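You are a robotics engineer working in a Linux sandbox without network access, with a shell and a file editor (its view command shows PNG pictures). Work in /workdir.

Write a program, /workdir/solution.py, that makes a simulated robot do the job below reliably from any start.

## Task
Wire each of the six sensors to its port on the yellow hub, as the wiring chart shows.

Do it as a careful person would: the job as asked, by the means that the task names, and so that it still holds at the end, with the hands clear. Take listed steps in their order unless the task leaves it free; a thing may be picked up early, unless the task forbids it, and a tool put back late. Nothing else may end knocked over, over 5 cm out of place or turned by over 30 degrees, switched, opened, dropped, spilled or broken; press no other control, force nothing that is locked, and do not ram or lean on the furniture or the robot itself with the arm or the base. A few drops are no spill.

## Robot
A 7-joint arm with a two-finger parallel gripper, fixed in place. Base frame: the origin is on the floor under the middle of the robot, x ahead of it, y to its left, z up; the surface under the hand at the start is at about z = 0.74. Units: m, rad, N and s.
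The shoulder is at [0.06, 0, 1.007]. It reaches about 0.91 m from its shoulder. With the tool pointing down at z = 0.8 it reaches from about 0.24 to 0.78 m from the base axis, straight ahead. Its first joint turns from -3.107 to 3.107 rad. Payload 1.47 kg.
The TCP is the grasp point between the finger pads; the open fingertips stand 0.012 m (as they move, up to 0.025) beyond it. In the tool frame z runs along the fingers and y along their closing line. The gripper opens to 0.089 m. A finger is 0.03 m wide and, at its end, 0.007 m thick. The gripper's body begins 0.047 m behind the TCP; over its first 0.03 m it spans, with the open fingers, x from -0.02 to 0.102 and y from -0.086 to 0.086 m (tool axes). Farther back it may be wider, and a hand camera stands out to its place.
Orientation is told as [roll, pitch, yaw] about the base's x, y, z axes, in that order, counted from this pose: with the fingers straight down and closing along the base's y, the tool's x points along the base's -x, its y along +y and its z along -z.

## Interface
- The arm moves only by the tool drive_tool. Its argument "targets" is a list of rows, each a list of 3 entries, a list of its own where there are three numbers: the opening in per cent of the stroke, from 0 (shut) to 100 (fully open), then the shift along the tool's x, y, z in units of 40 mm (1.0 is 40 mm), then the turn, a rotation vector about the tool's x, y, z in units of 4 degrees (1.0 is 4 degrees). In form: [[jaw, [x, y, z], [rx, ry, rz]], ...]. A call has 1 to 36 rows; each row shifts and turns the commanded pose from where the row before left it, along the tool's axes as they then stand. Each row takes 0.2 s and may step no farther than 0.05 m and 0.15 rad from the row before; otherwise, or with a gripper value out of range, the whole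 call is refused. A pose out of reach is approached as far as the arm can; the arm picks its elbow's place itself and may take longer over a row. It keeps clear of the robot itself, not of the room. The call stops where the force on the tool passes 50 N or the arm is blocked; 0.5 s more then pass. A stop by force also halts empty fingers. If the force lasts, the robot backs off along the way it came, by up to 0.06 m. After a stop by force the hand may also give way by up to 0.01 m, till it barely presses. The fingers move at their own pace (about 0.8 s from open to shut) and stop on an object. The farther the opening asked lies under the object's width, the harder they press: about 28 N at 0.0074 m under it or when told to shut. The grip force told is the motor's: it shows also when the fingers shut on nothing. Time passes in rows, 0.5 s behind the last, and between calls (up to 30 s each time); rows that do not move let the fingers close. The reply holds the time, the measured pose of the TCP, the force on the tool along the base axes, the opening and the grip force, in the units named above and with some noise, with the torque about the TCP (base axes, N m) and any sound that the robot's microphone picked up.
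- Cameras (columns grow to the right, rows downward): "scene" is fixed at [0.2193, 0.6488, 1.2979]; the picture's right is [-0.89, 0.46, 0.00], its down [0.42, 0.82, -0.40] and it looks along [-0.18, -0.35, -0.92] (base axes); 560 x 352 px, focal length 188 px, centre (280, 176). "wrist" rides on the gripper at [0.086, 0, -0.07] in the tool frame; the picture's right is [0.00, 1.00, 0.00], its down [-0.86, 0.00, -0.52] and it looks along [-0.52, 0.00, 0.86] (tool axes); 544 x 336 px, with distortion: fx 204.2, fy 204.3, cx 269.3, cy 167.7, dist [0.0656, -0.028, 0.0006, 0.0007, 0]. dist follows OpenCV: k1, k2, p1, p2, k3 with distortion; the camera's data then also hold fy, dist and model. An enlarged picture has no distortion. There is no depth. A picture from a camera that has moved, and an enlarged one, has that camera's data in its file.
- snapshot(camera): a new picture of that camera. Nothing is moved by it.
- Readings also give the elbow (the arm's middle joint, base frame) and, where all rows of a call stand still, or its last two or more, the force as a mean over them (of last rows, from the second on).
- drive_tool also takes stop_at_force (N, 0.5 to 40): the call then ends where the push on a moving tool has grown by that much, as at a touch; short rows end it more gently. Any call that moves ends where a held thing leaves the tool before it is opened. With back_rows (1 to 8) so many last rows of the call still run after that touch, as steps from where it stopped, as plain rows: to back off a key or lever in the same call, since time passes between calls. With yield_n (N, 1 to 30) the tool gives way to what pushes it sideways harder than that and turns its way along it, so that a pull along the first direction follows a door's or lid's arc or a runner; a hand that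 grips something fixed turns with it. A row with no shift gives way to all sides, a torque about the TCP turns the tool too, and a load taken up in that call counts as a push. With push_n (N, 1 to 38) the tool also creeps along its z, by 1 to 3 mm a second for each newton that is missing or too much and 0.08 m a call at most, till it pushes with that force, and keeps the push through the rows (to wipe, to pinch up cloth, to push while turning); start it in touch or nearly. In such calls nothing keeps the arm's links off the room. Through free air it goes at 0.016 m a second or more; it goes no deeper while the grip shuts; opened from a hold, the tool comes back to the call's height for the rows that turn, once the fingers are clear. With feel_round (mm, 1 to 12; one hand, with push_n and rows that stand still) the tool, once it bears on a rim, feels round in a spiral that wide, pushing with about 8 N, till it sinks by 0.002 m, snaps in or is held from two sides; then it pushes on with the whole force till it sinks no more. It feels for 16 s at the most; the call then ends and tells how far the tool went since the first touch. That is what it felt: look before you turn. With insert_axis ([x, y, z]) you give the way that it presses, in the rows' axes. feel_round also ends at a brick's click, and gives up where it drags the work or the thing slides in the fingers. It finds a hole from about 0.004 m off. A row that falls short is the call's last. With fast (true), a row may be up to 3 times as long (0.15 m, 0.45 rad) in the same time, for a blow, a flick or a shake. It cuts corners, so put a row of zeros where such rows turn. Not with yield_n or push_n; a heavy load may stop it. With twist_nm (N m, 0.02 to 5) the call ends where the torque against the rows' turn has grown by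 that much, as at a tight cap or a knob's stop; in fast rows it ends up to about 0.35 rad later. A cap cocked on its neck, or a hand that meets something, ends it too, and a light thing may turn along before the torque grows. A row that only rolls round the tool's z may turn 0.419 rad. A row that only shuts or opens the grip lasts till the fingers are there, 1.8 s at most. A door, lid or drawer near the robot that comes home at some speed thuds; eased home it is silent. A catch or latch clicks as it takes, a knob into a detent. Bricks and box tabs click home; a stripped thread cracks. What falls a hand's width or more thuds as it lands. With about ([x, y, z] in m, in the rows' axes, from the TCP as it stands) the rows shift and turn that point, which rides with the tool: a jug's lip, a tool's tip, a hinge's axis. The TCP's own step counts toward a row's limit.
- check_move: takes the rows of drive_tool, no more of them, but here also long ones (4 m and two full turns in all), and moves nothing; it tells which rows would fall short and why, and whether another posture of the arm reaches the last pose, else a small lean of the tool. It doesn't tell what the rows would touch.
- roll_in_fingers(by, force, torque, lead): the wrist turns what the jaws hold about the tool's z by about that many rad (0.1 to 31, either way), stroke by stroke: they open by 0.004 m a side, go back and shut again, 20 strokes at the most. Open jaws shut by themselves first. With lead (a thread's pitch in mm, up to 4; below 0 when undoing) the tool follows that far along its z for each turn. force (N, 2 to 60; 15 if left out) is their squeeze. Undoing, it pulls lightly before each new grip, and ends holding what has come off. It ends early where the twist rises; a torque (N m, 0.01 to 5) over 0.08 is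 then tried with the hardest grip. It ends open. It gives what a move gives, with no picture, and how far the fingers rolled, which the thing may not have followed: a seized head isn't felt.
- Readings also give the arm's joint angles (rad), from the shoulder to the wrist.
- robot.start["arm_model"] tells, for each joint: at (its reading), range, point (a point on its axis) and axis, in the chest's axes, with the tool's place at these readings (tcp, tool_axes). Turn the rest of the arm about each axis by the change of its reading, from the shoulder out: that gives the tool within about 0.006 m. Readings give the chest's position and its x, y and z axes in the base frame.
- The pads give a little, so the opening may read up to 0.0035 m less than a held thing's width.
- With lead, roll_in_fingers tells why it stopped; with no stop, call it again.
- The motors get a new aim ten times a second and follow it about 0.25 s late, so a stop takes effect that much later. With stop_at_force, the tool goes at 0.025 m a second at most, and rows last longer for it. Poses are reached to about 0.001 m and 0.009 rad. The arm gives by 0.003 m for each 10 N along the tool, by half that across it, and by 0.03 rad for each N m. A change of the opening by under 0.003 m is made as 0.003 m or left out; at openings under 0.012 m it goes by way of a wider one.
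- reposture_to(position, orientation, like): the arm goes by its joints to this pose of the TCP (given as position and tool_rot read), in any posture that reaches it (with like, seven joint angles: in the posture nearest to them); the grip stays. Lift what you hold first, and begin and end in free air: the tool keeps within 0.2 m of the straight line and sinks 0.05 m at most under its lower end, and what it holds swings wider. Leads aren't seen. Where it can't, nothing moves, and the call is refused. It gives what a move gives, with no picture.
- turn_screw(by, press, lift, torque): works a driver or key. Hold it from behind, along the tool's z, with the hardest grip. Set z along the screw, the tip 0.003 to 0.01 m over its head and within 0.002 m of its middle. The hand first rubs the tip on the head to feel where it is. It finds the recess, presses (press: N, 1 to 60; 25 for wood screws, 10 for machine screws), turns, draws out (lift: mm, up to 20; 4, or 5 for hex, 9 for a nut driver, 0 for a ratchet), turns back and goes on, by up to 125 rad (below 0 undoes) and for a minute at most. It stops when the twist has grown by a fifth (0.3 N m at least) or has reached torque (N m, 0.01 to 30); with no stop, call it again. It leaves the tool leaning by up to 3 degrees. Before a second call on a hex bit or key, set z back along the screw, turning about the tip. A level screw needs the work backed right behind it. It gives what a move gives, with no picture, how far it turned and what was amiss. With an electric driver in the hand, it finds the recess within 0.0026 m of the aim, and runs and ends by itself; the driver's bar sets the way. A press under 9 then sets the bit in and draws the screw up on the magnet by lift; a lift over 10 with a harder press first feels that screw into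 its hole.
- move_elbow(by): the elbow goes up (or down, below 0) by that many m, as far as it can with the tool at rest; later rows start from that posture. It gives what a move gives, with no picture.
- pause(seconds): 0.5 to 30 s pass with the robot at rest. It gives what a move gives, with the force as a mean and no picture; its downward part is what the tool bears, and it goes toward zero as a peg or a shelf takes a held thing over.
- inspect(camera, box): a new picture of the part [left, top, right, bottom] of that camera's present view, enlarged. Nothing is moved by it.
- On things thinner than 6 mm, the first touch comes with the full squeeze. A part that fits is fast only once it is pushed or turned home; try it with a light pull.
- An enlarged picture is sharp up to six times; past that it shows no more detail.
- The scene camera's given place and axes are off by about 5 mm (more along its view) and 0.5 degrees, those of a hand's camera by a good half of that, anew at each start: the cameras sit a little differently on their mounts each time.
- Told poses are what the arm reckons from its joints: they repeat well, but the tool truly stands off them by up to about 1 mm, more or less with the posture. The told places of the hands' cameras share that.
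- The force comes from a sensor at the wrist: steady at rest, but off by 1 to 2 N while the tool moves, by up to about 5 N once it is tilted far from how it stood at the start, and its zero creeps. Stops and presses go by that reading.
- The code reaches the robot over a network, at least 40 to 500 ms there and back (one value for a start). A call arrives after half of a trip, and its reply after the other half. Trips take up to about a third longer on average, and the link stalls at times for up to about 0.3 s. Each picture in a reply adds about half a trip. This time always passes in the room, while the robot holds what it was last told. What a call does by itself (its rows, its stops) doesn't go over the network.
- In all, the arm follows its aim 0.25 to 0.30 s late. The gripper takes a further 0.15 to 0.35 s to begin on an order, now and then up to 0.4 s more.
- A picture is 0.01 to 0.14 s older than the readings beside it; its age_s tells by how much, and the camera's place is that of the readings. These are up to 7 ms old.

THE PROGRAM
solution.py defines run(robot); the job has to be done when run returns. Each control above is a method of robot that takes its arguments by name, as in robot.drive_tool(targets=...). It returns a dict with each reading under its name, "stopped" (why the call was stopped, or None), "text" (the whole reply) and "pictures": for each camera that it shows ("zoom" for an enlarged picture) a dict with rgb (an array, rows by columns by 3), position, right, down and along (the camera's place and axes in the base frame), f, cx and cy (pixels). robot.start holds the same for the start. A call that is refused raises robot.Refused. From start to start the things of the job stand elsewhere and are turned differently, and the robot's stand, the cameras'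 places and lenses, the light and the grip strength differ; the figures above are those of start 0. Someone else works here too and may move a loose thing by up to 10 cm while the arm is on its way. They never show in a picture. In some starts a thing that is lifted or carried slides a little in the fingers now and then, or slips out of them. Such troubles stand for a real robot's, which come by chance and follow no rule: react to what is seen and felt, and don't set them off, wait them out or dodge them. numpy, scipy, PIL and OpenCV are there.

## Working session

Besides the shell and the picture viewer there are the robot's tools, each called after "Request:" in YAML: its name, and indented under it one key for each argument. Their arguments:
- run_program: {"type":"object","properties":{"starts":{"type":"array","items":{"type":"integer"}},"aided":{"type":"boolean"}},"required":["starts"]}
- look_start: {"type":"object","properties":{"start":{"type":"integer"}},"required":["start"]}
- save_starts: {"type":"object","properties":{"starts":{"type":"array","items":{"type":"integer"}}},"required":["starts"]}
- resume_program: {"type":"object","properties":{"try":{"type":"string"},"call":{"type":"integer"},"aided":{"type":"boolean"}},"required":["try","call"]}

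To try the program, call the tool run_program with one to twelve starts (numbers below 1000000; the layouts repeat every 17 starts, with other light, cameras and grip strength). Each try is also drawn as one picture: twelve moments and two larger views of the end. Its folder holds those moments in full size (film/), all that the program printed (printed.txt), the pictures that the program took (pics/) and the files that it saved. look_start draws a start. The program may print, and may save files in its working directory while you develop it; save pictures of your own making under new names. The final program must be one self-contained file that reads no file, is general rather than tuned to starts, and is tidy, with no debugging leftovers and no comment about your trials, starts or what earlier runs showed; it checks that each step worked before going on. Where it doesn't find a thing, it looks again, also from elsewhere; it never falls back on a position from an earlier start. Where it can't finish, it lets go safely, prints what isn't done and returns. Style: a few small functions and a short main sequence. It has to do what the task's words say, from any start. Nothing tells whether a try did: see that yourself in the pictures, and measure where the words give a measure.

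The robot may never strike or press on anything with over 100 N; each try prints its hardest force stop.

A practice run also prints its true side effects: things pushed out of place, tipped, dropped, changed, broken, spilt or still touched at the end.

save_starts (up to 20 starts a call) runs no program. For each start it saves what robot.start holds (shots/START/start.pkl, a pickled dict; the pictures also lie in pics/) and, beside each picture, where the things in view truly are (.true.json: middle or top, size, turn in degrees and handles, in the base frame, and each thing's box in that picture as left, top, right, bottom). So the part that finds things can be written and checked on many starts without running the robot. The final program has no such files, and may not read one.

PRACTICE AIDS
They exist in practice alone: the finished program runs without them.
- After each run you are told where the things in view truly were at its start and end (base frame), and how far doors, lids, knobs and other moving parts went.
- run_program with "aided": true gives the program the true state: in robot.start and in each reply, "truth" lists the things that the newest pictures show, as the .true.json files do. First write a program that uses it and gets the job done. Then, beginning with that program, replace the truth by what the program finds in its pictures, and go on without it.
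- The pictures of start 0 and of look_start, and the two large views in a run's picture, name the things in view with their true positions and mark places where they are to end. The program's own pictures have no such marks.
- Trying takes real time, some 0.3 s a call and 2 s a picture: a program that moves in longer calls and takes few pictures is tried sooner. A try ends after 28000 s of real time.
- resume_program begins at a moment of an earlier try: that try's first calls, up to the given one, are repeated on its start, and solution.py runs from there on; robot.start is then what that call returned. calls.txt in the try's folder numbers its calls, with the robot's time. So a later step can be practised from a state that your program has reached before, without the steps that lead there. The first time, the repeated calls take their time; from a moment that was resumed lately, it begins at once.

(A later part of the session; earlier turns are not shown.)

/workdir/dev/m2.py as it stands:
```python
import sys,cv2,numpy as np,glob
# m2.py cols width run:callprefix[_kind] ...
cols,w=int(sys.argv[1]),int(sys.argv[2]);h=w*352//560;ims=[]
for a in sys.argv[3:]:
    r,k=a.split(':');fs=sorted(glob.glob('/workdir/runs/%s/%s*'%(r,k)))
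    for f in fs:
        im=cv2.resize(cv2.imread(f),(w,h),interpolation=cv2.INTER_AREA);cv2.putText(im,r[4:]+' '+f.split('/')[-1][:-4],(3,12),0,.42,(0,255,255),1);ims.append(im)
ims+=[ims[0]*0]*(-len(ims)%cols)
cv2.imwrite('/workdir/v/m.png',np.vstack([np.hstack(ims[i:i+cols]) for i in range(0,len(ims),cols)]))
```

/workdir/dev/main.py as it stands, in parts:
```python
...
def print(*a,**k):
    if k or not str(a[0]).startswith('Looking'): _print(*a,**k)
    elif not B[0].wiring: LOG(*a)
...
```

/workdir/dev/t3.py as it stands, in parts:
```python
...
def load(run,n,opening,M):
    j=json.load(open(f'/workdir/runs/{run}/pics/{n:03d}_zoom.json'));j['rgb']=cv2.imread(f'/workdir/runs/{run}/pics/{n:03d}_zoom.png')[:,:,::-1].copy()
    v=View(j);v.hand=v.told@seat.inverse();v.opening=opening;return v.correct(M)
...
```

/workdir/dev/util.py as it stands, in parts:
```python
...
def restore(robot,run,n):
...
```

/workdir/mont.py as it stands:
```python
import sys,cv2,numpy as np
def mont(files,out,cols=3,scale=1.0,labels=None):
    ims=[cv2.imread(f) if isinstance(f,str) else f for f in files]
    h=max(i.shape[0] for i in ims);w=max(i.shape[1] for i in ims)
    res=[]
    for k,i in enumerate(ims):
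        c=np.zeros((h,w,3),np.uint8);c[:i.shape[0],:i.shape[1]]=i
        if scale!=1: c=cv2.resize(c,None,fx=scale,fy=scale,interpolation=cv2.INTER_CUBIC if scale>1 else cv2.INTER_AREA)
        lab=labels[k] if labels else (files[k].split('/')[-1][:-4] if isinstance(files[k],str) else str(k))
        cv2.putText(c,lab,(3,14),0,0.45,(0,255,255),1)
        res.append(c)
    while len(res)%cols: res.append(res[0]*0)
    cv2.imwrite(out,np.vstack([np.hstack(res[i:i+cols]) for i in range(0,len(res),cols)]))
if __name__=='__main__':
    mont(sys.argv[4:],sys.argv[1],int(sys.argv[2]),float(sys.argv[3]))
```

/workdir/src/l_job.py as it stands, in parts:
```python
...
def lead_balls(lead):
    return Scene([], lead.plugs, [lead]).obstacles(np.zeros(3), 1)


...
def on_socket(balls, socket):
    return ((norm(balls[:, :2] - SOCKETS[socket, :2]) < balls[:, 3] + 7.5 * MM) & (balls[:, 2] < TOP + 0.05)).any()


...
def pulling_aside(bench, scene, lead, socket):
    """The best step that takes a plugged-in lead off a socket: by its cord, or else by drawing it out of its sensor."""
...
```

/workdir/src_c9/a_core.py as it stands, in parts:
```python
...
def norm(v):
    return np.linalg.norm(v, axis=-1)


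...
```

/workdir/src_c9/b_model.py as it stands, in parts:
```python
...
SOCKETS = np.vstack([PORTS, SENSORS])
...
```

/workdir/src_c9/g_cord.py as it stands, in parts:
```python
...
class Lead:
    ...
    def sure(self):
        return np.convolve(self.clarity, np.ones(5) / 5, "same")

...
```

View /workdir/v/m.png

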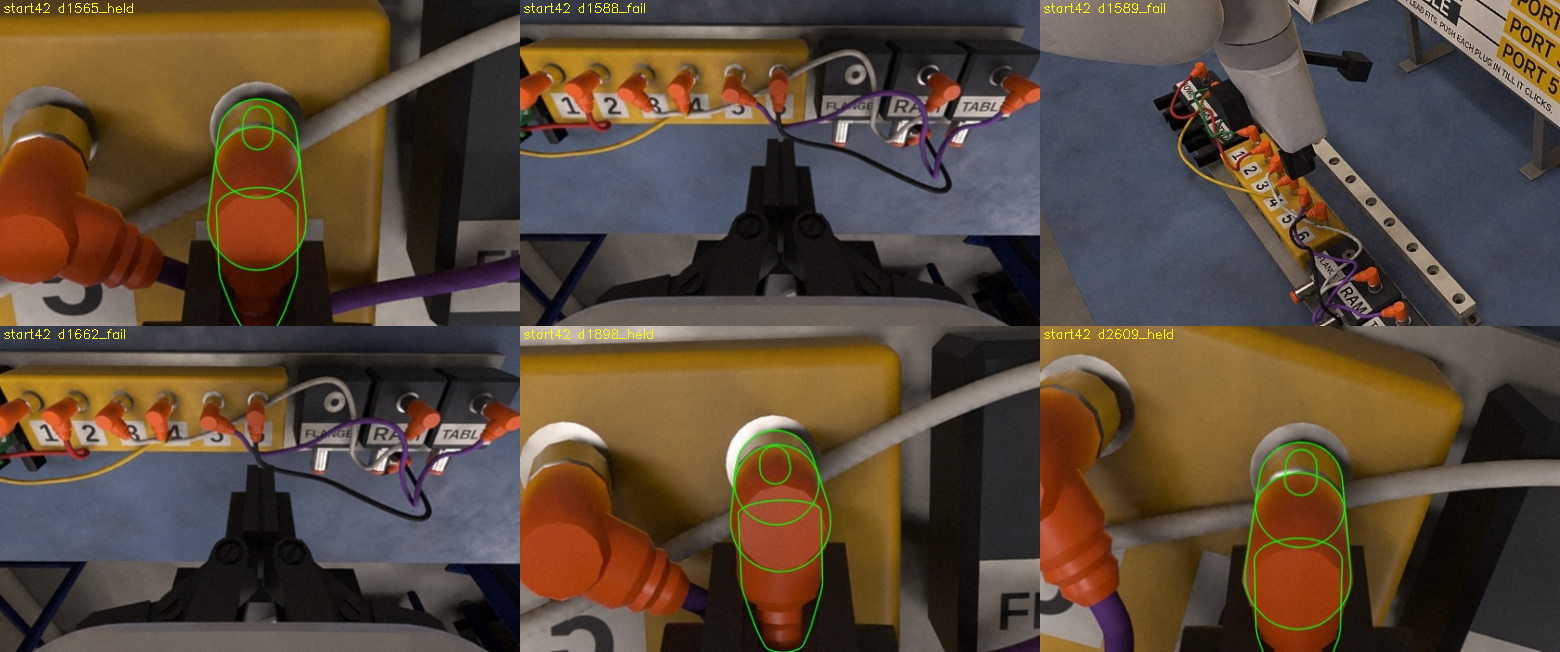

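```bash
cd /workdir && cat src/g_cord.py; cat dev/t42.py dev/t44.py; cat dev/util.py
```

```text
# ---------------------------------------------------------------- tracing cords

COLOURS = ("yellow", "white", "black", "green", "red", "purple")
YELLOW, WHITE, BLACK, GREEN, RED, PURPLE, GREY, ORANGE, BLUE = range(9)
# Tints as (log red over green, log blue over both), against the white of the labels.
TINTS = ((YELLOW, 0.2, -1.0), (GREEN, -0.5, -0.1), (RED, 0.95, -0.5), (RED, 0.65, -0.3), (PURPLE, 0.35, 0.4),
         (GREY, 0.0, 0.0), (GREY, 0.15, -0.25), (ORANGE, 0.8, -0.9), (ORANGE, 0.5, -0.5), (BLUE, -0.14, 0.27))
CORD_STEP = 5 * MM
BENDS = np.array([[0.0, 0.0]] + [[size * np.cos(a), size * np.sin(a)] for k, size in enumerate((0.15, 0.35, 0.7))
                                 for a in (np.arange(6) + k / 2) * np.pi / 3])


def label_white(views):
    points = (SENSORS[:, None] + grid(np.linspace(-37, -20, 8), np.linspace(-22, 22, 12), [1]) * MM).reshape(-1, 3)
    return np.percentile(np.vstack([v.sample(v.smooth(), points)[v.sees(points)] for v in views]), 70, axis=0)


def colour_classes(view, white, width):
    """The class of each pixel; width is that of a cord, in pixels."""
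    red, green, blue = cv2.split(np.log((view.smooth() + 5) / (white + 5).astype(np.float32)))
    a, b, light = red - green, blue - (red + green) / 2, (red + green + blue) / 3
    nearest = np.argmin([(a - np.float32(x)) ** 2 + (b - np.float32(y)) ** 2 for _, x, y in TINTS], 0)
    classes = np.array([tint[0] for tint in TINTS], np.uint8)[nearest]
    groove = cv2.morphologyEx(light, cv2.MORPH_BLACKHAT, np.ones((int(2 * width) | 1,) * 2))
    classes[(classes == GREY) & (light > -0.9)] = WHITE
    classes[(classes == GREY) & (light < -1.35)] = BLACK
    classes[np.isin(classes, (GREY, BLUE, YELLOW, ORANGE)) & (green < -1.3) & (red < -1.1) & (groove > 0.3)] = BLACK
    return classes


def solid_depth(view, plugs):
    """How far along the view the board, a finger or a plug stops the sight, for every second pixel."""
    rows, columns = view.rgb.shape[:2]
    x, y = np.meshgrid(np.arange(0.5, columns, 2) - view.centre[0], np.arange(0.5, rows, 2) - view.centre[1])
    rays = np.dstack([x, y, np.full(x.shape, view.f)]) @ view.camera.R.T / view.f
    depth = np.full(x.shape, 9, np.float32)
    for frame, boxes in ((ORIGIN, BLOCKS), (view.hand, finger_boxes(view.opening) + np.array([[-MM], [MM]]))):
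        slow = np.moveaxis(1 / (rays @ frame.R + 1e-9), -1, 0).astype(np.float32)
        for low, high in (boxes - frame.local(view.camera.p)).astype(np.float32):
            a, b = low[:, None, None] * slow, high[:, None, None] * slow
            enter, leave = np.minimum(a, b).max(0), np.maximum(a, b).min(0)
            depth = np.where((enter < leave) & (enter > 0), np.minimum(depth, enter), depth)
    x, y, z = np.moveaxis(view.camera.p + rays * depth[..., None], -1, 0) / MM
    on_board, on_top = (depth < 9) & (z < 47), (np.abs(z - 5) < 0.1) | (np.abs(z - 20.5) < 0.1)
    label = (z > 45.9) & (np.abs(x + 30) < 13)
    ring = (z > 45.9) & (np.hypot(x, np.abs(y[..., None] - SOCKETS[:, 1] / MM).min(-1)) < 10)
    view.cache["like"] = {WHITE: on_board & (on_top | (x > 60) | label | ring),
                          BLACK: on_board & ~on_top & ((x > 60) | (np.abs(y) > 116) | label),
                          YELLOW: on_board & ~on_top & (x < 60) & (np.abs(y) < 116)}
    for plug, corners in itertools.product([p for p in plugs if view.shows(p.p, -50)], RIMS[:4]):
        covered = np.zeros(depth.shape, np.uint8)
        cv2.fillConvexPoly(covered, cv2.convexHull((view.project(plug(corners)) / 2).astype(np.int32)), 1)
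        depth[covered > 0] = np.minimum(depth[covered > 0], view.camera.local(plug(corners.mean(0)))[2] - 4 * MM)
    return depth


def cord_map(view, white, colour, level):
    """For each pixel, how well it suits the middle of a cord of this colour: 100 well, 0 no telling, -100 not at all."""
    width = 2 * CORD_RADIUS * view.f / (view.camera.p[2] - level)
    if "classes" not in view.cache:
        view.cache["classes"] = colour_classes(view, white, width)
    classes = view.cache["classes"]
    own = (classes == colour).astype(np.uint8)
    depth = cv2.distanceTransform(own, cv2.DIST_L2, 3) - cv2.distanceTransform(1 - own, cv2.DIST_L2, 3)
    value = np.clip(cv2.GaussianBlur(depth, (0, 0), 0.8) / (0.4 * width), np.where(classes == BLUE, -1, -0.6), 1)
    value[cv2.morphologyEx(own, cv2.MORPH_OPEN, np.ones((int(1.9 * width) | 1,) * 2)) > 0] = 0
    if colour in view.cache["like"]:
        like = cv2.dilate(cv2.resize(view.cache["like"][colour].astype(np.uint8), own.shape[::-1]), np.ones((3, 3)))
        value[(like > 0) & (value > 0)] *= 0.25
    return np.round(100 * value).astype(np.int8)


def stack(images):
    size = np.max([image.shape for image in images], 0)
    return np.array([np.pad(image, [(0, rest) for rest in size - image.shape]) for image in images])


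class CordField:
    """Tells how well points in space suit a cord of one colour, by all views that see them; it lies at about a level."""

    def __init__(self, views, solid, white, colour, level=0.02):
        self.maps = stack([cord_map(view, white, colour, level) for view in views])
        self.solid, self.ceiling = solid, level + 0.12
        lenses = [np.array([[v.f, 0, v.centre[0] + 0.5], [0, v.f, v.centre[1] + 0.5], [0, 0, 1]]) @ v.camera.R.T for v in views]
        self.lenses = np.array([np.c_[lens, -lens @ v.camera.p] for lens, v in zip(lenses, views)], np.float32)

    def __call__(self, points):
        x, y, z = np.moveaxis(self.lenses @ np.c_[points, np.ones(len(points))].T.astype(np.float32), 1, 0)
        x, y = x / np.maximum(z, MM), y / np.maximum(z, MM)
        v, k = np.nonzero((z > 0.03) & (x >= 0) & (y >= 0) & (x < self.maps.shape[2]) & (y < self.maps.shape[1]))
        x, y = x[v, k].astype(int), y[v, k].astype(int)
        seen = z[v, k] < self.solid[v, y // 2, x // 2] + MM
        value = np.bincount(k, seen * self.maps[v, y, x] / 100, len(points)) / (np.bincount(k, seen, len(points)) + 0.7)
        return value - 1.5 * inside_board(points) - 10 * np.maximum(points[:, 2] - self.ceiling, 0)


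def inside_board(points):
    x, y, z = points.T
    inside = z < 0.5 * MM
    for low, high in BLOCKS:
        inside |= (z < high[2]) & (x > low[0]) & (x < high[0]) & (y > low[1]) & (y < high[1])
    return inside


def trace(field, plug, steps, ends=(), width=250):
    """Follow a cord from a plug's boot, to that of one of the ends if any are given.

    Gives its mean merit, its points and the plug at which it ends."""
    ways = unit(np.c_[np.ones(len(BENDS)), 5 * BENDS]) @ plug.R.T
    points, merit = np.tile(plug(BOOT_END), (len(ways), 1)), np.zeros(len(ways))
    boots = np.array([end(BOOT_END) for end in ends])
    history, best = [], (-np.inf, 0, 0)
    for step in range(steps + (3 if ends else 0)):
        side = unit(np.cross(ways, [0.3, 0.5, 0.81]))[:, None]
        ways = unit(ways[:, None] + BENDS[:, :1] * side + BENDS[:, 1:] * np.cross(ways[:, None], side)).reshape(-1, 3)
        points = np.repeat(points, len(BENDS), 0) + CORD_STEP * ways
        merit = (merit[:, None] - 1.5 * norm(BENDS) ** 2).ravel() + field(points)
        miss = cdist(points, boots).min(1) / CORD_STEP if ends else 0 * merit
        order = np.argsort(2 * np.maximum(miss - 0.9 * max(steps - step, 0) - 1, 0) - merit)[:6 * width]
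        cells = np.c_[points[order] / (3 * MM), ways[order] * 2].round().astype(int) @ 61 ** np.arange(6)
        keep = order[np.sort(np.unique(cells, return_index=True)[1])[:width]]
        points, ways, merit = points[keep], ways[keep], merit[keep]
        history.append((points, keep // len(BENDS)))
        if step >= steps - (4 if ends else 1):
            final = merit - 2.5 * miss[keep]
            best = max(best, (final.max() / (step + 1), step, final.argmax()))
    cord, k = [], best[2]
    for points, parents in history[best[1]::-1]:
        cord, k = [points[k]] + cord, parents[k]
    cord = np.array([plug(BOOT_END)] + cord)
    cord[1:-1] = (cord[:-2] + 2 * cord[1:-1] + cord[2:]) / 4
    return best[0], cord, ends[norm(boots - cord[-1]).argmin()] if ends else None


def boot_fit(field, plug):
    """How well the cord at a plug's boot suits a field's colour, up to 2."""
    return trace(field, plug, 4, width=20)[0] + trace(field, plug, 10, width=30)[0]


class Lead:
    """A cord as points from the first plug to the second, which may not have been found."""

    def __init__(self, colour, plugs, cord, clarity):
        self.colour, self.plugs, self.cord, self.clarity = colour, plugs, cord, clarity

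    @property
    def sure(self):
        return np.convolve(self.clarity, np.ones(5) / 5, "same")

    def begin_at(self, plug):
        if plug is not self.plugs[0]:
            self.plugs, self.cord, self.clarity = self.plugs[::-1], self.cord[::-1], self.clarity[::-1]


def find_leads(views, white, plugs, known):
    """Trace the cords from plug to plug, the clearest first; of some plugs the cord's colour is known."""
    solid = stack([solid_depth(view, plugs) for view in views])
    fields = {colour: CordField(views, solid, white, colour) for colour in range(len(COLOURS))}
    fit = {(plug, colour): 9 * (known[plug] == colour) if plug in known else boot_fit(field, plug)
           for plug in plugs for colour, field in fields.items()}
    plugs, leads, steps = list(plugs), [], round(CORD_LENGTH / CORD_STEP)
    for paired, least in ((True, 0.45), (True, 0.15), (False, 0.0)):
        if not plugs or not fields:
            break
        slots, traces = list(fields) * 2, []
        for row, column in zip(*linear_sum_assignment([[-fit[plug, colour] for colour in slots] for plug in plugs])):
            plug, colour = plugs[row], slots[column]
            sure = {end for end in known if known[end] == colour}
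            ends = [end for end in plugs if paired and end is not plug and norm(end.p - plug.p) < CORD_LENGTH + 0.04
                    and {plug, end} & set(known) == sure]
            if ends or (not paired and {plug} & set(known) == sure):
                traces.append((*trace(fields[colour], plug, steps, ends), plug, colour))
        for merit, cord, end, plug, colour in sorted(traces, key=lambda t: -t[0]):
            own = [plug, end] if paired else [plug]
            if merit + 0.3 * (set(own) <= set(known)) > least and colour in fields and all(p in plugs for p in own):
                leads.append(Lead(colour, own, cord, fields.pop(colour)(cord)))
                plugs = [p for p in plugs if p not in own]
    return leads
# run,call,colour,x,y : views with trace and the cord map
exec(open('/workdir/dev/load.py').read());_crop=crop;exec(open('/workdir/dev/util.py').read())
rows=[]
for a in sys.argv[1:]:
    run,n,col,x,y=a.split(',');b,sc=restore(None,run,int(n));c=np.array([float(x),float(y),.04]);col=int(col)
    leads=[l for l in sc.leads if l.colour==col]
    if 'RE' in os.environ: leads=[l for l in b.scene_in(sc.views).leads if l.colour==col]
    print([(round(l.clarity.mean(),2),len(l.cord),len(l.plugs)) for l in leads])
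    vs=sorted([v for v in sc.views if v.shows(c,40)],key=lambda v:norm(v.project(c)-[272,168]))[:3]
    A,B=[],[]
    for v in vs:
        solid_depth(v,sc.plugs);m=cord_map(v,b.white,col,.02)
        A.append(draw(v,[],[l.cord for l in leads]));B.append(np.dstack([np.clip(m.astype(int)*1.27+128,0,255).astype(np.uint8)]*3))
    rows+=[np.hstack(A),np.hstack(B)]
cv2.imwrite('v/m.png',np.vstack([r[:,:min(q.shape[1] for q in rows)] for r in rows]))
# top-down rectified picture of the board top
exec(open('/workdir/dev/load.py').read());exec(open('/workdir/dev/util.py').read())
run,n=sys.argv[1].split(',');b,sc=restore(None,run,int(n))
xs=np.arange(40,-90,-.5)*MM;ys=np.arange(320,-320,-.5)*MM
G=np.stack(np.meshgrid(xs,ys,[.046],indexing='ij'),-1).reshape(len(xs),len(ys),3)
acc=np.zeros(G.shape);w=np.zeros(G.shape[:2])
for v in sc.views:
    k=v.sees(G+EZ*MM)*np.exp(-(norm(G-v.camera.p)/.05)**2+25)+1e-40;acc+=v.sample(v.rgb.astype(np.float32),G)*k[...,None];w+=k
im=(acc/w[...,None])[:,:,::-1].astype(np.uint8).copy()
for x in range(-80,41,10): cv2.line(im,(0,int((40-x)*2)),(8,int((40-x)*2)),(0,255,255));cv2.putText(im,str(x),(10,int((40-x)*2)+4),0,.35,(0,255,255))
cv2.imwrite('v/m.png',im)


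import pickle, time, os
np.set_printoptions(precision=4,suppress=True,linewidth=170)
P=lambda q:(q.p,q.R)
def pack(v): return (dict(rgb=v.rgb,f=v.f,cx=v.centre[0],cy=v.centre[1],position=v.told.p,right=v.told.R[:,0],down=v.told.R[:,1],along=v.told.R[:,2]),P(v.told_hand),v.opening)
def fmt(p): return '%s z%s x%s'%((p.p*1e3).round(1),p.R[:,2].round(2),p.R[:,0].round(2))
class Counted:
    def __init__(s,robot,n=0,start=None): s.r=robot;s.n=n;s.start=start or robot.start;s.t=0;s.Refused=robot.Refused
    def __getattr__(s,k):
        f=getattr(s.r,k)
        def g(**kw):
            s.n+=1;r=f(**kw);s.t=r.get('t',s.t)
            if r.get('stopped') or 'heard' in r['text']: LOG('   call',s.n,(r.get('stopped') or '')[:40],[l for l in r['text'].split('\n') if 'heard' in l],np.round(r['ft_force'],1),'open %.4f'%r['opening'])
            if k in('drive_tool','move_elbow','reposture_to'):
                with open('moves.txt','a') as o: print(s.n,k[:5],len(kw.get('targets',())),'%.1f'%s.t,np.round(r['position'],3),np.round(r['joint angles'],2),np.round(r['ft_force'],0),'|'.join(l[:160] for l in r['text'].split('\n') if not l.startswith(('t:','position','tool_rot','ft_','moment','opening','grip_','joint','elbow','chest'))),file=o)
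            return r
        return g
def LOG(*a):
    with open('log.txt','a') as f: print(*a,file=f)
def save(bench,scene=None):
    d=dict(start=bench.robot.start,frame=P(bench.arm.frame),mount=P(bench.eyes.mount),white=bench.white,wiring=bench.wiring,seated={k:P(v) for k,v in bench.seated.items()},t=bench.robot.t,jaw=bench.arm.jaw,tried=bench.tried,colours=bench.colours)
    if scene is not None:
        d.update(views=[pack(v) for v in scene.views],plugs=[P(p) for p in scene.plugs],leads=[(l.colour,[scene.plugs.index(p) for p in l.plugs],l.cord,l.clarity) for l in scene.leads])
        cv2.imwrite('sk%04d.png'%bench.robot.n,sketch(scene.leads,scene.plugs))
    pickle.dump(d,open('st%04d.pkl'%bench.robot.n,'wb'))
def restore(robot,run,n):
    d=pickle.load(open('/workdir/runs/%s/st%04d.pkl'%(run,n),'rb'))
    bench=Bench(Counted(robot,n,d['start']) if robot else type('R',(),dict(start=d['start'])))
    bench.arm.frame,bench.eyes.mount,bench.white,bench.wiring=Pose(*d['frame']),Pose(*d['mount']),d['white'],d['wiring']
    bench.seated={k:Pose(*v) for k,v in d['seated'].items()}
    if robot: bench.arm.note(robot.start)
    bench.arm.jaw=d['jaw'];scene=None;bench.tried=d.get('tried',[])
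    if 'views' in d:
        plugs=[next((q for q in bench.seated.values() if norm(q.p-p[0])<1e-9),Pose(*p)) for p in d['plugs']]
        scene=Scene([View(p,Pose(*h),o).placed(bench.arm.frame,bench.eyes.mount) for p,h,o in d['views']],plugs,[Lead(c,[plugs[i] for i in I],cord,cl) for c,I,cord,cl in d['leads']])
    bench.colours=d.get('colours') or {k:next((l.colour for l in scene.leads if v in l.plugs),0) for k,v in bench.seated.items()}
    return bench,scene
def draw(view,plugs=(),cords=(),scale=1.0,pts=None):
    im=cv2.resize(view.rgb[:,:,::-1],None,fx=scale,fy=scale,interpolation=cv2.INTER_CUBIC)
    F=lambda P:np.round(((view.project(P)+.5)*scale-.5)*16).astype(np.int32)
    for k,p in enumerate(plugs):
        if not view.shows(p.p,-200): continue
        for part in PARTS: cv2.polylines(im,[cv2.convexHull(F(p(plug_skin((part,),0.001))))],True,(0,255,0),1,cv2.LINE_AA,4)
    for c in cords: cv2.polylines(im,[F(c)],False,(255,255,0),1,cv2.LINE_AA,4)
    if pts is not None:
        for q in F(pts): cv2.circle(im,tuple(q.tolist()),16,(255,0,255),-1,cv2.LINE_AA,4)
    return im
PAL=[(0,220,255),(255,255,255),(0,0,0),(0,200,0),(0,0,220),(200,0,160)]
def sketch(leads,plugs,w=960,h=580):
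    im=np.full((h,w,3),(150,120,100),np.uint8)
    F=lambda Q:np.c_[w/2-Q[:,1]*1000,300-Q[:,0]*1000].round().astype(np.int32)
    for lo,hi in BLOCKS[[3,0,1,2,4]]:
        a,b=F(np.array([lo,hi]));cv2.rectangle(im,a.tolist(),b.tolist(),(110,110,110) if hi[2]>.01 else (170,170,170),-1)
    for q in F(np.vstack([SOCKETS,HOLES])): cv2.circle(im,q.tolist(),6,(190,190,190),1)
    for p in plugs:
        for part in PARTS[::-1]: cv2.fillConvexPoly(im,cv2.convexHull(F(p(plug_skin((part,),.002)))),(0,130,255) if part is BODY or part is BOOT else (220,220,220))
    seg=sorted(((l.cord[k][2],k,l) for l in leads for k in range(len(l.cord)-1)),key=lambda t:t[0])
    for z,k,l in seg:
        a,b=F(l.cord[k:k+2]);cv2.line(im,a.tolist(),b.tolist(),PAL[l.colour],int(2+z/.025) if l.clarity[k]>.05 else 1)
    return im
SHOTS=[]
def shot(label,im):
    im=np.ascontiguousarray(cv2.resize(im,(480,300),interpolation=cv2.INTER_AREA));cv2.putText(im,label,(3,14),0,0.5,(0,255,255),1);SHOTS.append(im)
    L=SHOTS+[SHOTS[0]*0]*(-len(SHOTS)%4)
    cv2.imwrite('sheet.png',np.vstack([np.hstack(L[i:i+4]) for i in range(0,len(L),4)]))
def scene_shot(bench,label,point=None,zoom=3):
    v=View(bench.robot.start['pictures']['scene']).placed(bench.arm.frame,ORIGIN)
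    c=v.project(bench.arm.pose.p if point is None else point);h=np.array([280,176])/zoom;c=np.clip(c,h,np.array([560,352])-h)
    shot(label,bench.robot.inspect(camera='scene',box=np.r_[c-h,c+h].tolist())['pictures']['zoom']['rgb'][:,:,::-1])
def wrist_shot(bench,label,point,zoom=1.05,plugs=()):
    shot(label,draw(bench.eyes.look_at(point,zoom),plugs))
```

View /workdir/runs/036_start42/sk1536.png

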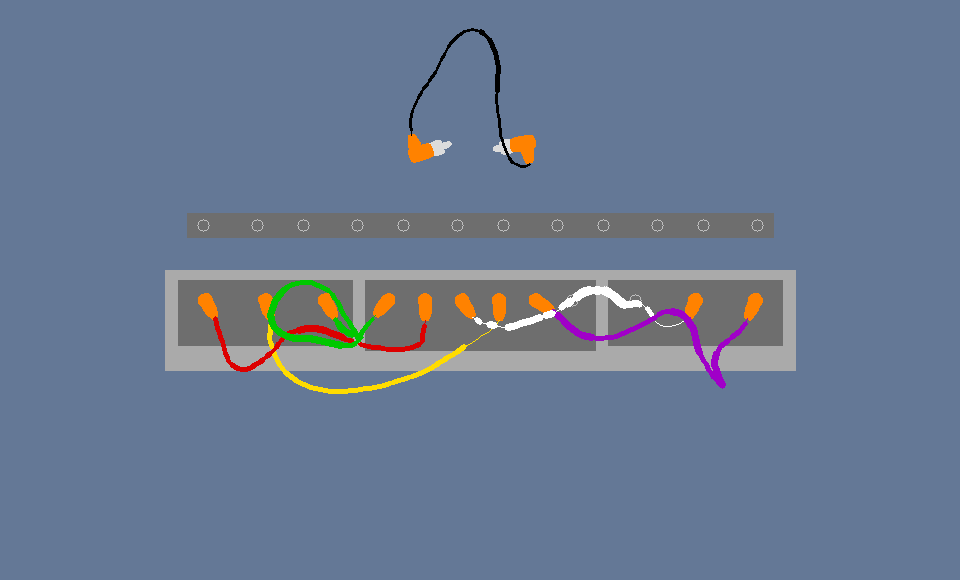

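```bash
cd /workdir && cat dev/load.py dev/t24.py; cat > dev/t61.py <<'E'
exec(open('/workdir/dev/load.py').read());exec(open('/workdir/dev/util.py').read())
for n in (1536,1867,2124,2192,2523):
    b,sc=restore(None,'036_start42',n)
    l=[l for l in sc.leads if l.colour==1][0]
    d=norm(l.cord[:,:2]-SOCKETS[5,:2]);k=d.argmin()
    print(n,'dmin %.1f'%(d[k]*1e3),'z',(l.cord[k-3:k+4,2]*1e3).round(),'sure',l.sure[k-3:k+4].round(2),on_socket(lead_balls(l),5))
    s=pulling_aside(b,sc,l,5);print(s.action,s.cost,s.grasp.index)
E
python3 dev/t61.py; python3 dev/t42.py 036_start42,1536,1,0,-0.1
```

```text
import glob,pickle,sys,time
sys.path.insert(0,'/workdir')
from mont import mont
for _f in sorted(glob.glob('/workdir/src/[a-y]_*.py')): exec(compile(open(_f).read(),_f,'exec'))
np.set_printoptions(precision=4,suppress=True,linewidth=170)
def dataset(s):
    d=pickle.load(open(f'/workdir/runs/0{13 if s<9 else 14}_start{s}/log.pkl','rb'))
    M=Pose(*d['mount']);B=Pose(*d['board']);mk=lambda L:[View(p,Pose(*h),o).placed(B,M) for p,h,o in L]
    return mk(d['views'])[:-1],Pose(*d['board']),[B.inverse()@Pose(*p) for p in d['plugs']],mk(d['chart'])
def draw(view,plugs=(),cords=(),scale=1.0,pts=None):
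    im=cv2.resize(view.rgb[:,:,::-1],None,fx=scale,fy=scale,interpolation=cv2.INTER_CUBIC)
    F=lambda P:np.round(((view.project(P)+.5)*scale-.5)*16).astype(np.int32)
    for k,p in enumerate(plugs):
        if not view.shows(p.p,-30): continue
        for part in (BODY,BOOT,COLLAR,PIN):
            cv2.polylines(im,[cv2.convexHull(F(p(plug_skin((part,),0.001))))],True,(0,255,0) if part in(BODY,BOOT) else (255,255,0),1,cv2.LINE_AA,4) if False else cv2.polylines(im,[cv2.convexHull(F(p(plug_skin((part,),0.001))))],True,(0,255,0) if part[1][0,1]<0.0061 and part is not PIN else (255,255,0),1,cv2.LINE_AA,4)
        cv2.putText(im,str(k),tuple((F(p.p)//16).tolist()),0,.4,(255,255,255))
    for c in cords:
        cv2.polylines(im,[F(c)],False,(255,255,0),1,cv2.LINE_AA,4)
    if pts is not None:
        for q in F(pts): cv2.circle(im,tuple(q.tolist()),16,(255,0,255),-1,cv2.LINE_AA,4)
    return im
def truth_match(p,T):
    c=p([0.0065,0,-0.01375]);T=[t for t in T if 'plug' in t['name']]
    t=min(T,key=lambda t:norm(c-t['centre']))
    return (c-t['centre'])*1e3,t['tilt'],np.degrees(np.arccos(p.R[2,2]))
def crop(v,c,plugs=(),cords=(),size=.045,out=200):
    h=size/v.pixel_size(c);px=v.project(c);sc=out/(2*h)
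    w=View(dict(rgb=cv2.warpAffine(v.rgb,np.array([[sc,0,-(px[0]-h)*sc],[0,sc,-(px[1]-h)*sc]]),(out,out),flags=cv2.INTER_CUBIC),f=v.f*sc,cx=(v.centre[0]-px[0]+h)*sc,cy=(v.centre[1]-px[1]+h)*sc,position=v.camera.p,right=v.camera.R[:,0],down=v.camera.R[:,1],along=v.camera.R[:,2]))
    return draw(w,plugs,cords)
def scene_of(s):
    V,B,PL,C=dataset(s)
    leads=[Lead(c,[Pose(*p) for p in ps],cord,cl) for c,ps,cord,cl in pickle.load(open(f'/workdir/dev/leads{s}.pkl','rb'))]
    class R: start=pickle.load(open(f'/workdir/shots/{s}/start.pkl','rb'))
    arm=Arm(R);arm.frame=B
    return arm,Scene(V,[p for l in leads for p in l.plugs],sorted(leads,key=lambda l:l.colour))
exec(open('/workdir/dev/load.py').read());exec(open('/workdir/dev/util.py').read())
for a in sys.argv[1:]:
    a=a.split(',');run,n=a[:2];b,sc=restore(None,run,int(n));t=time.time()
    if len(a)>2: sc=b.scene_in(sc.views)
    st=choose_step(b,sc);g=st.grasp;s=''
    if g.plug is not None: s='w%.0f open %.0f d12 %.1f slope %.2f low %.1f hook %.1f roll %.2f'%(g.width*1e3,g.opening*1e3,depth_of(g.hand,g.plug(EX*.012)),g.hand.R[2,0],lowest_point(g.hand,g.opening)*1e3,Site(sc,st.lead,g.plug,None).hook,held_roll(g.hand.inverse()@g.plug))
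    print(run,n,sorted(b.seated),st.action and st.action.__name__,st.lead and COLOURS[st.lead.colour],st.sockets,'%.2f grasp %.2f'%(st.cost,g.cost),g.index,s,'%.1fs'%(time.time()-t))
1536 dmin 1.5 z [127. 131. 134. 137. 141. 145. 148.] sure [0.18 0.19 0.17 0.29 0.34 0.34 0.34] False
<function pull_aside at 0x7f57b3c67920> 2.5147505071617116 36
1867 dmin 64.3 z [17. 15. 14. 12. 11. 11. 10.] sure [0. 0. 0. 0. 0. 0. 0.] False
<function pull_aside at 0x7f57b3c67920> 2.9071748499050534 10
2124 dmin 12.2 z [116. 120. 125. 129. 133. 137. 139.] sure [0.09 0.08 0.13 0.15 0.21 0.24 0.36] False
<function pull_aside at 0x7f57b3c67920> 2.2022263919213065 18
2192 dmin 35.8 z [95. 92. 89. 85. 81. 77. 73.] sure [0.18 0.25 0.27 0.24 0.25 0.24 0.22] False
<function pull_aside at 0x7f57b3c67920> 2.626432837729518 22
2523 dmin 2.6 z [122. 126. 129. 132. 136. 139. 143.] sure [0.24 0.24 0.33 0.45 0.48 0.55 0.59] False
<function pull_aside at 0x7f57b3c67920> 2.117750180949275 34
[(np.float64(0.16), 68, 2)]
```

View /workdir/v/m.png

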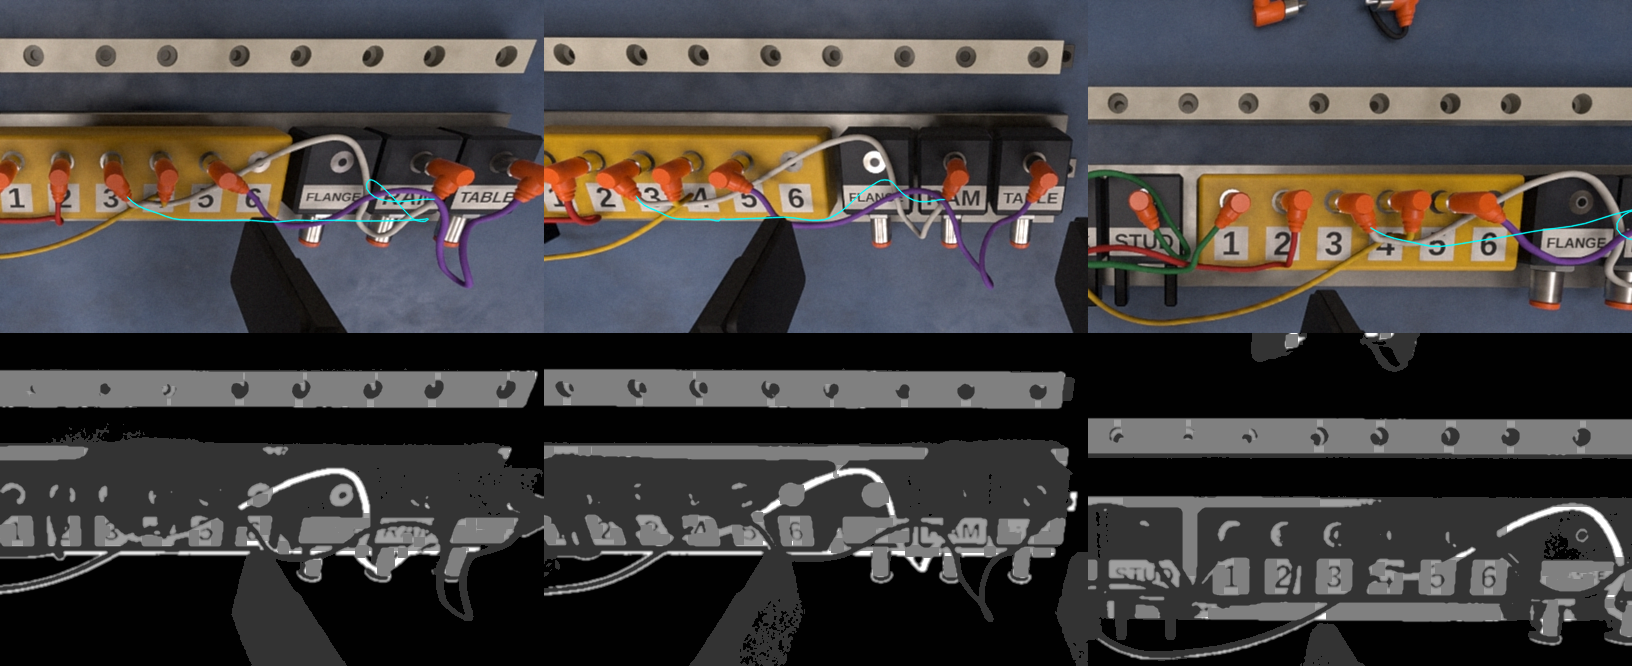

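```bash
cd /workdir && awk -v a=2127 '/^== call/{p=($3==a)} p' runs/036_start40/log.txt | cut -c1-250; grep "^== call" runs/036_start40/log.txt | tail -17 | cut -c1-170 | awk '{print $3,$(NF-7),$(NF-6),$(NF-5),$(NF-4),$(NF-3),$(NF-2),$(NF-1),$NF}'; ls runs/036_start40/d21[5-9]* ; python3 dev/m2.py 3 560 036_start40:d216 036_start40:d217 036_start40:sk2233 036_start40:sk2431 036_start40:d2234 036_start40:d2235
```

```text
== call 2127 t=3509 real 5265 seated [0, 1, 2, 3, 4, 6, 7, 8, 10, 11] views 38 plugs 12 g2:0.72 y2:0.71 p2:0.72 b2:0.78 w2:0.50 r2:0.47
 step plug_in (5, 9) 7.1
 take black plug w14 roll 0.25 cost 1.5 at [196, 70, 36] z [ 0.38 -0.48 -0.79]
  colours [-0.6 -0.6  0.7 -0.6 -0.7 -0.6]
  down 2138 F [-1.2 -0.9 -1. ] open 14.0 depth [10.   6.8]
 land 2139 [-180, -360, 0] -> [11, -89, 150]
 push 2141 socket 5 heading 0.00
  held 2143 found 0.53 tip moved [ 2.1  0.9 -1.3] roll 0.22 pitch 0.33 x -7.6 depth [10.4  6.5] open 14.0
  held 2145 found 0.58 tip moved [0.1 0.2 0.2] roll 0.22 pitch 0.33 x -7.5 depth [10.2  6.3] open 14.0
  press False 0.4:0 4.1:2 4.2:10(-3,-1|0.5,-0.7) 3.9:3(-0,-1|-0.2,0.6)
  held 2152 found 0.53 tip moved [-0.1  0.9 -0.3] roll 0.19 pitch 0.32 x -7.5 depth [10.8  7. ] open 14.0
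  held 2154 found 0.57 tip moved [ 0.7  0.5 -0.2] roll 0.18 pitch 0.34 x -7.5 depth [10.7  6.6] open 14.0
  press False -0.5:0 3.1:4 3.1:14(-4,4|0.7,-0.0) 3.1:1(1,0|-0.6,-0.1)
  held 2161 found 0.64 tip moved [-0.6  0.1  0.5] roll 0.18 pitch 0.33 x -7.6 depth [10.5  6.6] open 14.0
  held 2163 found 0.55 tip moved [ 0.   0.7 -0.5] roll 0.16 pitch 0.33 x -7.7 depth [11.1  7.1] open 14.0
  press False -0.1:0 2.4:4 2.5:14(-5,0|0.1,-0.1) 2.8:3(-0,-1|-0.1,-0.2)
 SETBACK 2168 the plug did not find the socket at [11, -89, 102] F [0.1 1.6 1.1] open 14.0
   call 2172 stopped in row 1: the force on the tool  [] [-0.5  0.6  1.2] open 0.0140
2233 plugs 11 g2:0.72 y2:0.68 w2:0.48 r2:0.50 p2:0.43 b1:0.10
2295 plugs 11 g2:0.72 y2:0.69 p2:0.61 w2:0.49 r2:0.47 b1:0.10
2363 plugs 11 g2:0.74 y2:0.70 p2:0.64 w2:0.49 r2:0.52 b1:0.33
2431 plugs 11 g2:0.71 y2:0.68 p2:0.58 w2:0.48 r2:0.44 b1:0.30
2498 plugs 12 g2:0.72 y2:0.66 p2:0.61 w2:0.47 r2:0.53 b2:0.36
2564 plugs 11 g2:0.72 y2:0.70 p2:0.59 w2:0.47 r2:0.50 b1:0.06
2627 plugs 11 g2:0.70 y2:0.69 p2:0.57 w2:0.48 r2:0.45 b1:0.31
2692 plugs 11 g2:0.72 y2:0.68 p2:0.65 w2:0.50 r2:0.51 b1:0.28
2757 plugs 12 g2:0.72 y2:0.70 w2:0.50 r2:0.51 p2:0.44 b1:0.28
2824 plugs 11 g2:0.73 y2:0.69 w2:0.49 r2:0.49 p2:0.43 b1:0.09
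2885 plugs 11 g2:0.71 y2:0.67 p2:0.66 w2:0.49 r2:0.45 b1:0.14
2947 38 plugs 11 g2:0.73 y2:0.71 p2:0.61 w2:0.48 r2:0.50
3009 plugs 11 g2:0.72 y2:0.69 p2:0.59 w2:0.48 r2:0.43 b1:0.22
3072 plugs 11 g2:0.73 y2:0.67 p2:0.62 w2:0.49 r2:0.48 b1:0.03
3133 plugs 12 g2:0.71 y2:0.71 p2:0.60 w2:0.49 r2:0.47 b1:0.31
3198 plugs 12 g2:0.72 y2:0.70 w2:0.49 p2:0.45 r2:0.44 b1:0.20
3260 38 plugs 11 g2:0.73 y2:0.67 p2:0.62 w2:0.48 r2:0.49
runs/036_start40/d2152_held.jpg
runs/036_start40/d2154_held.jpg
runs/036_start40/d2161_held.jpg
runs/036_start40/d2163_held.jpg
runs/036_start40/d2168_last.jpg
runs/036_start40/d2169_fail.jpg
runs/036_start40/d2170_fail.jpg
```

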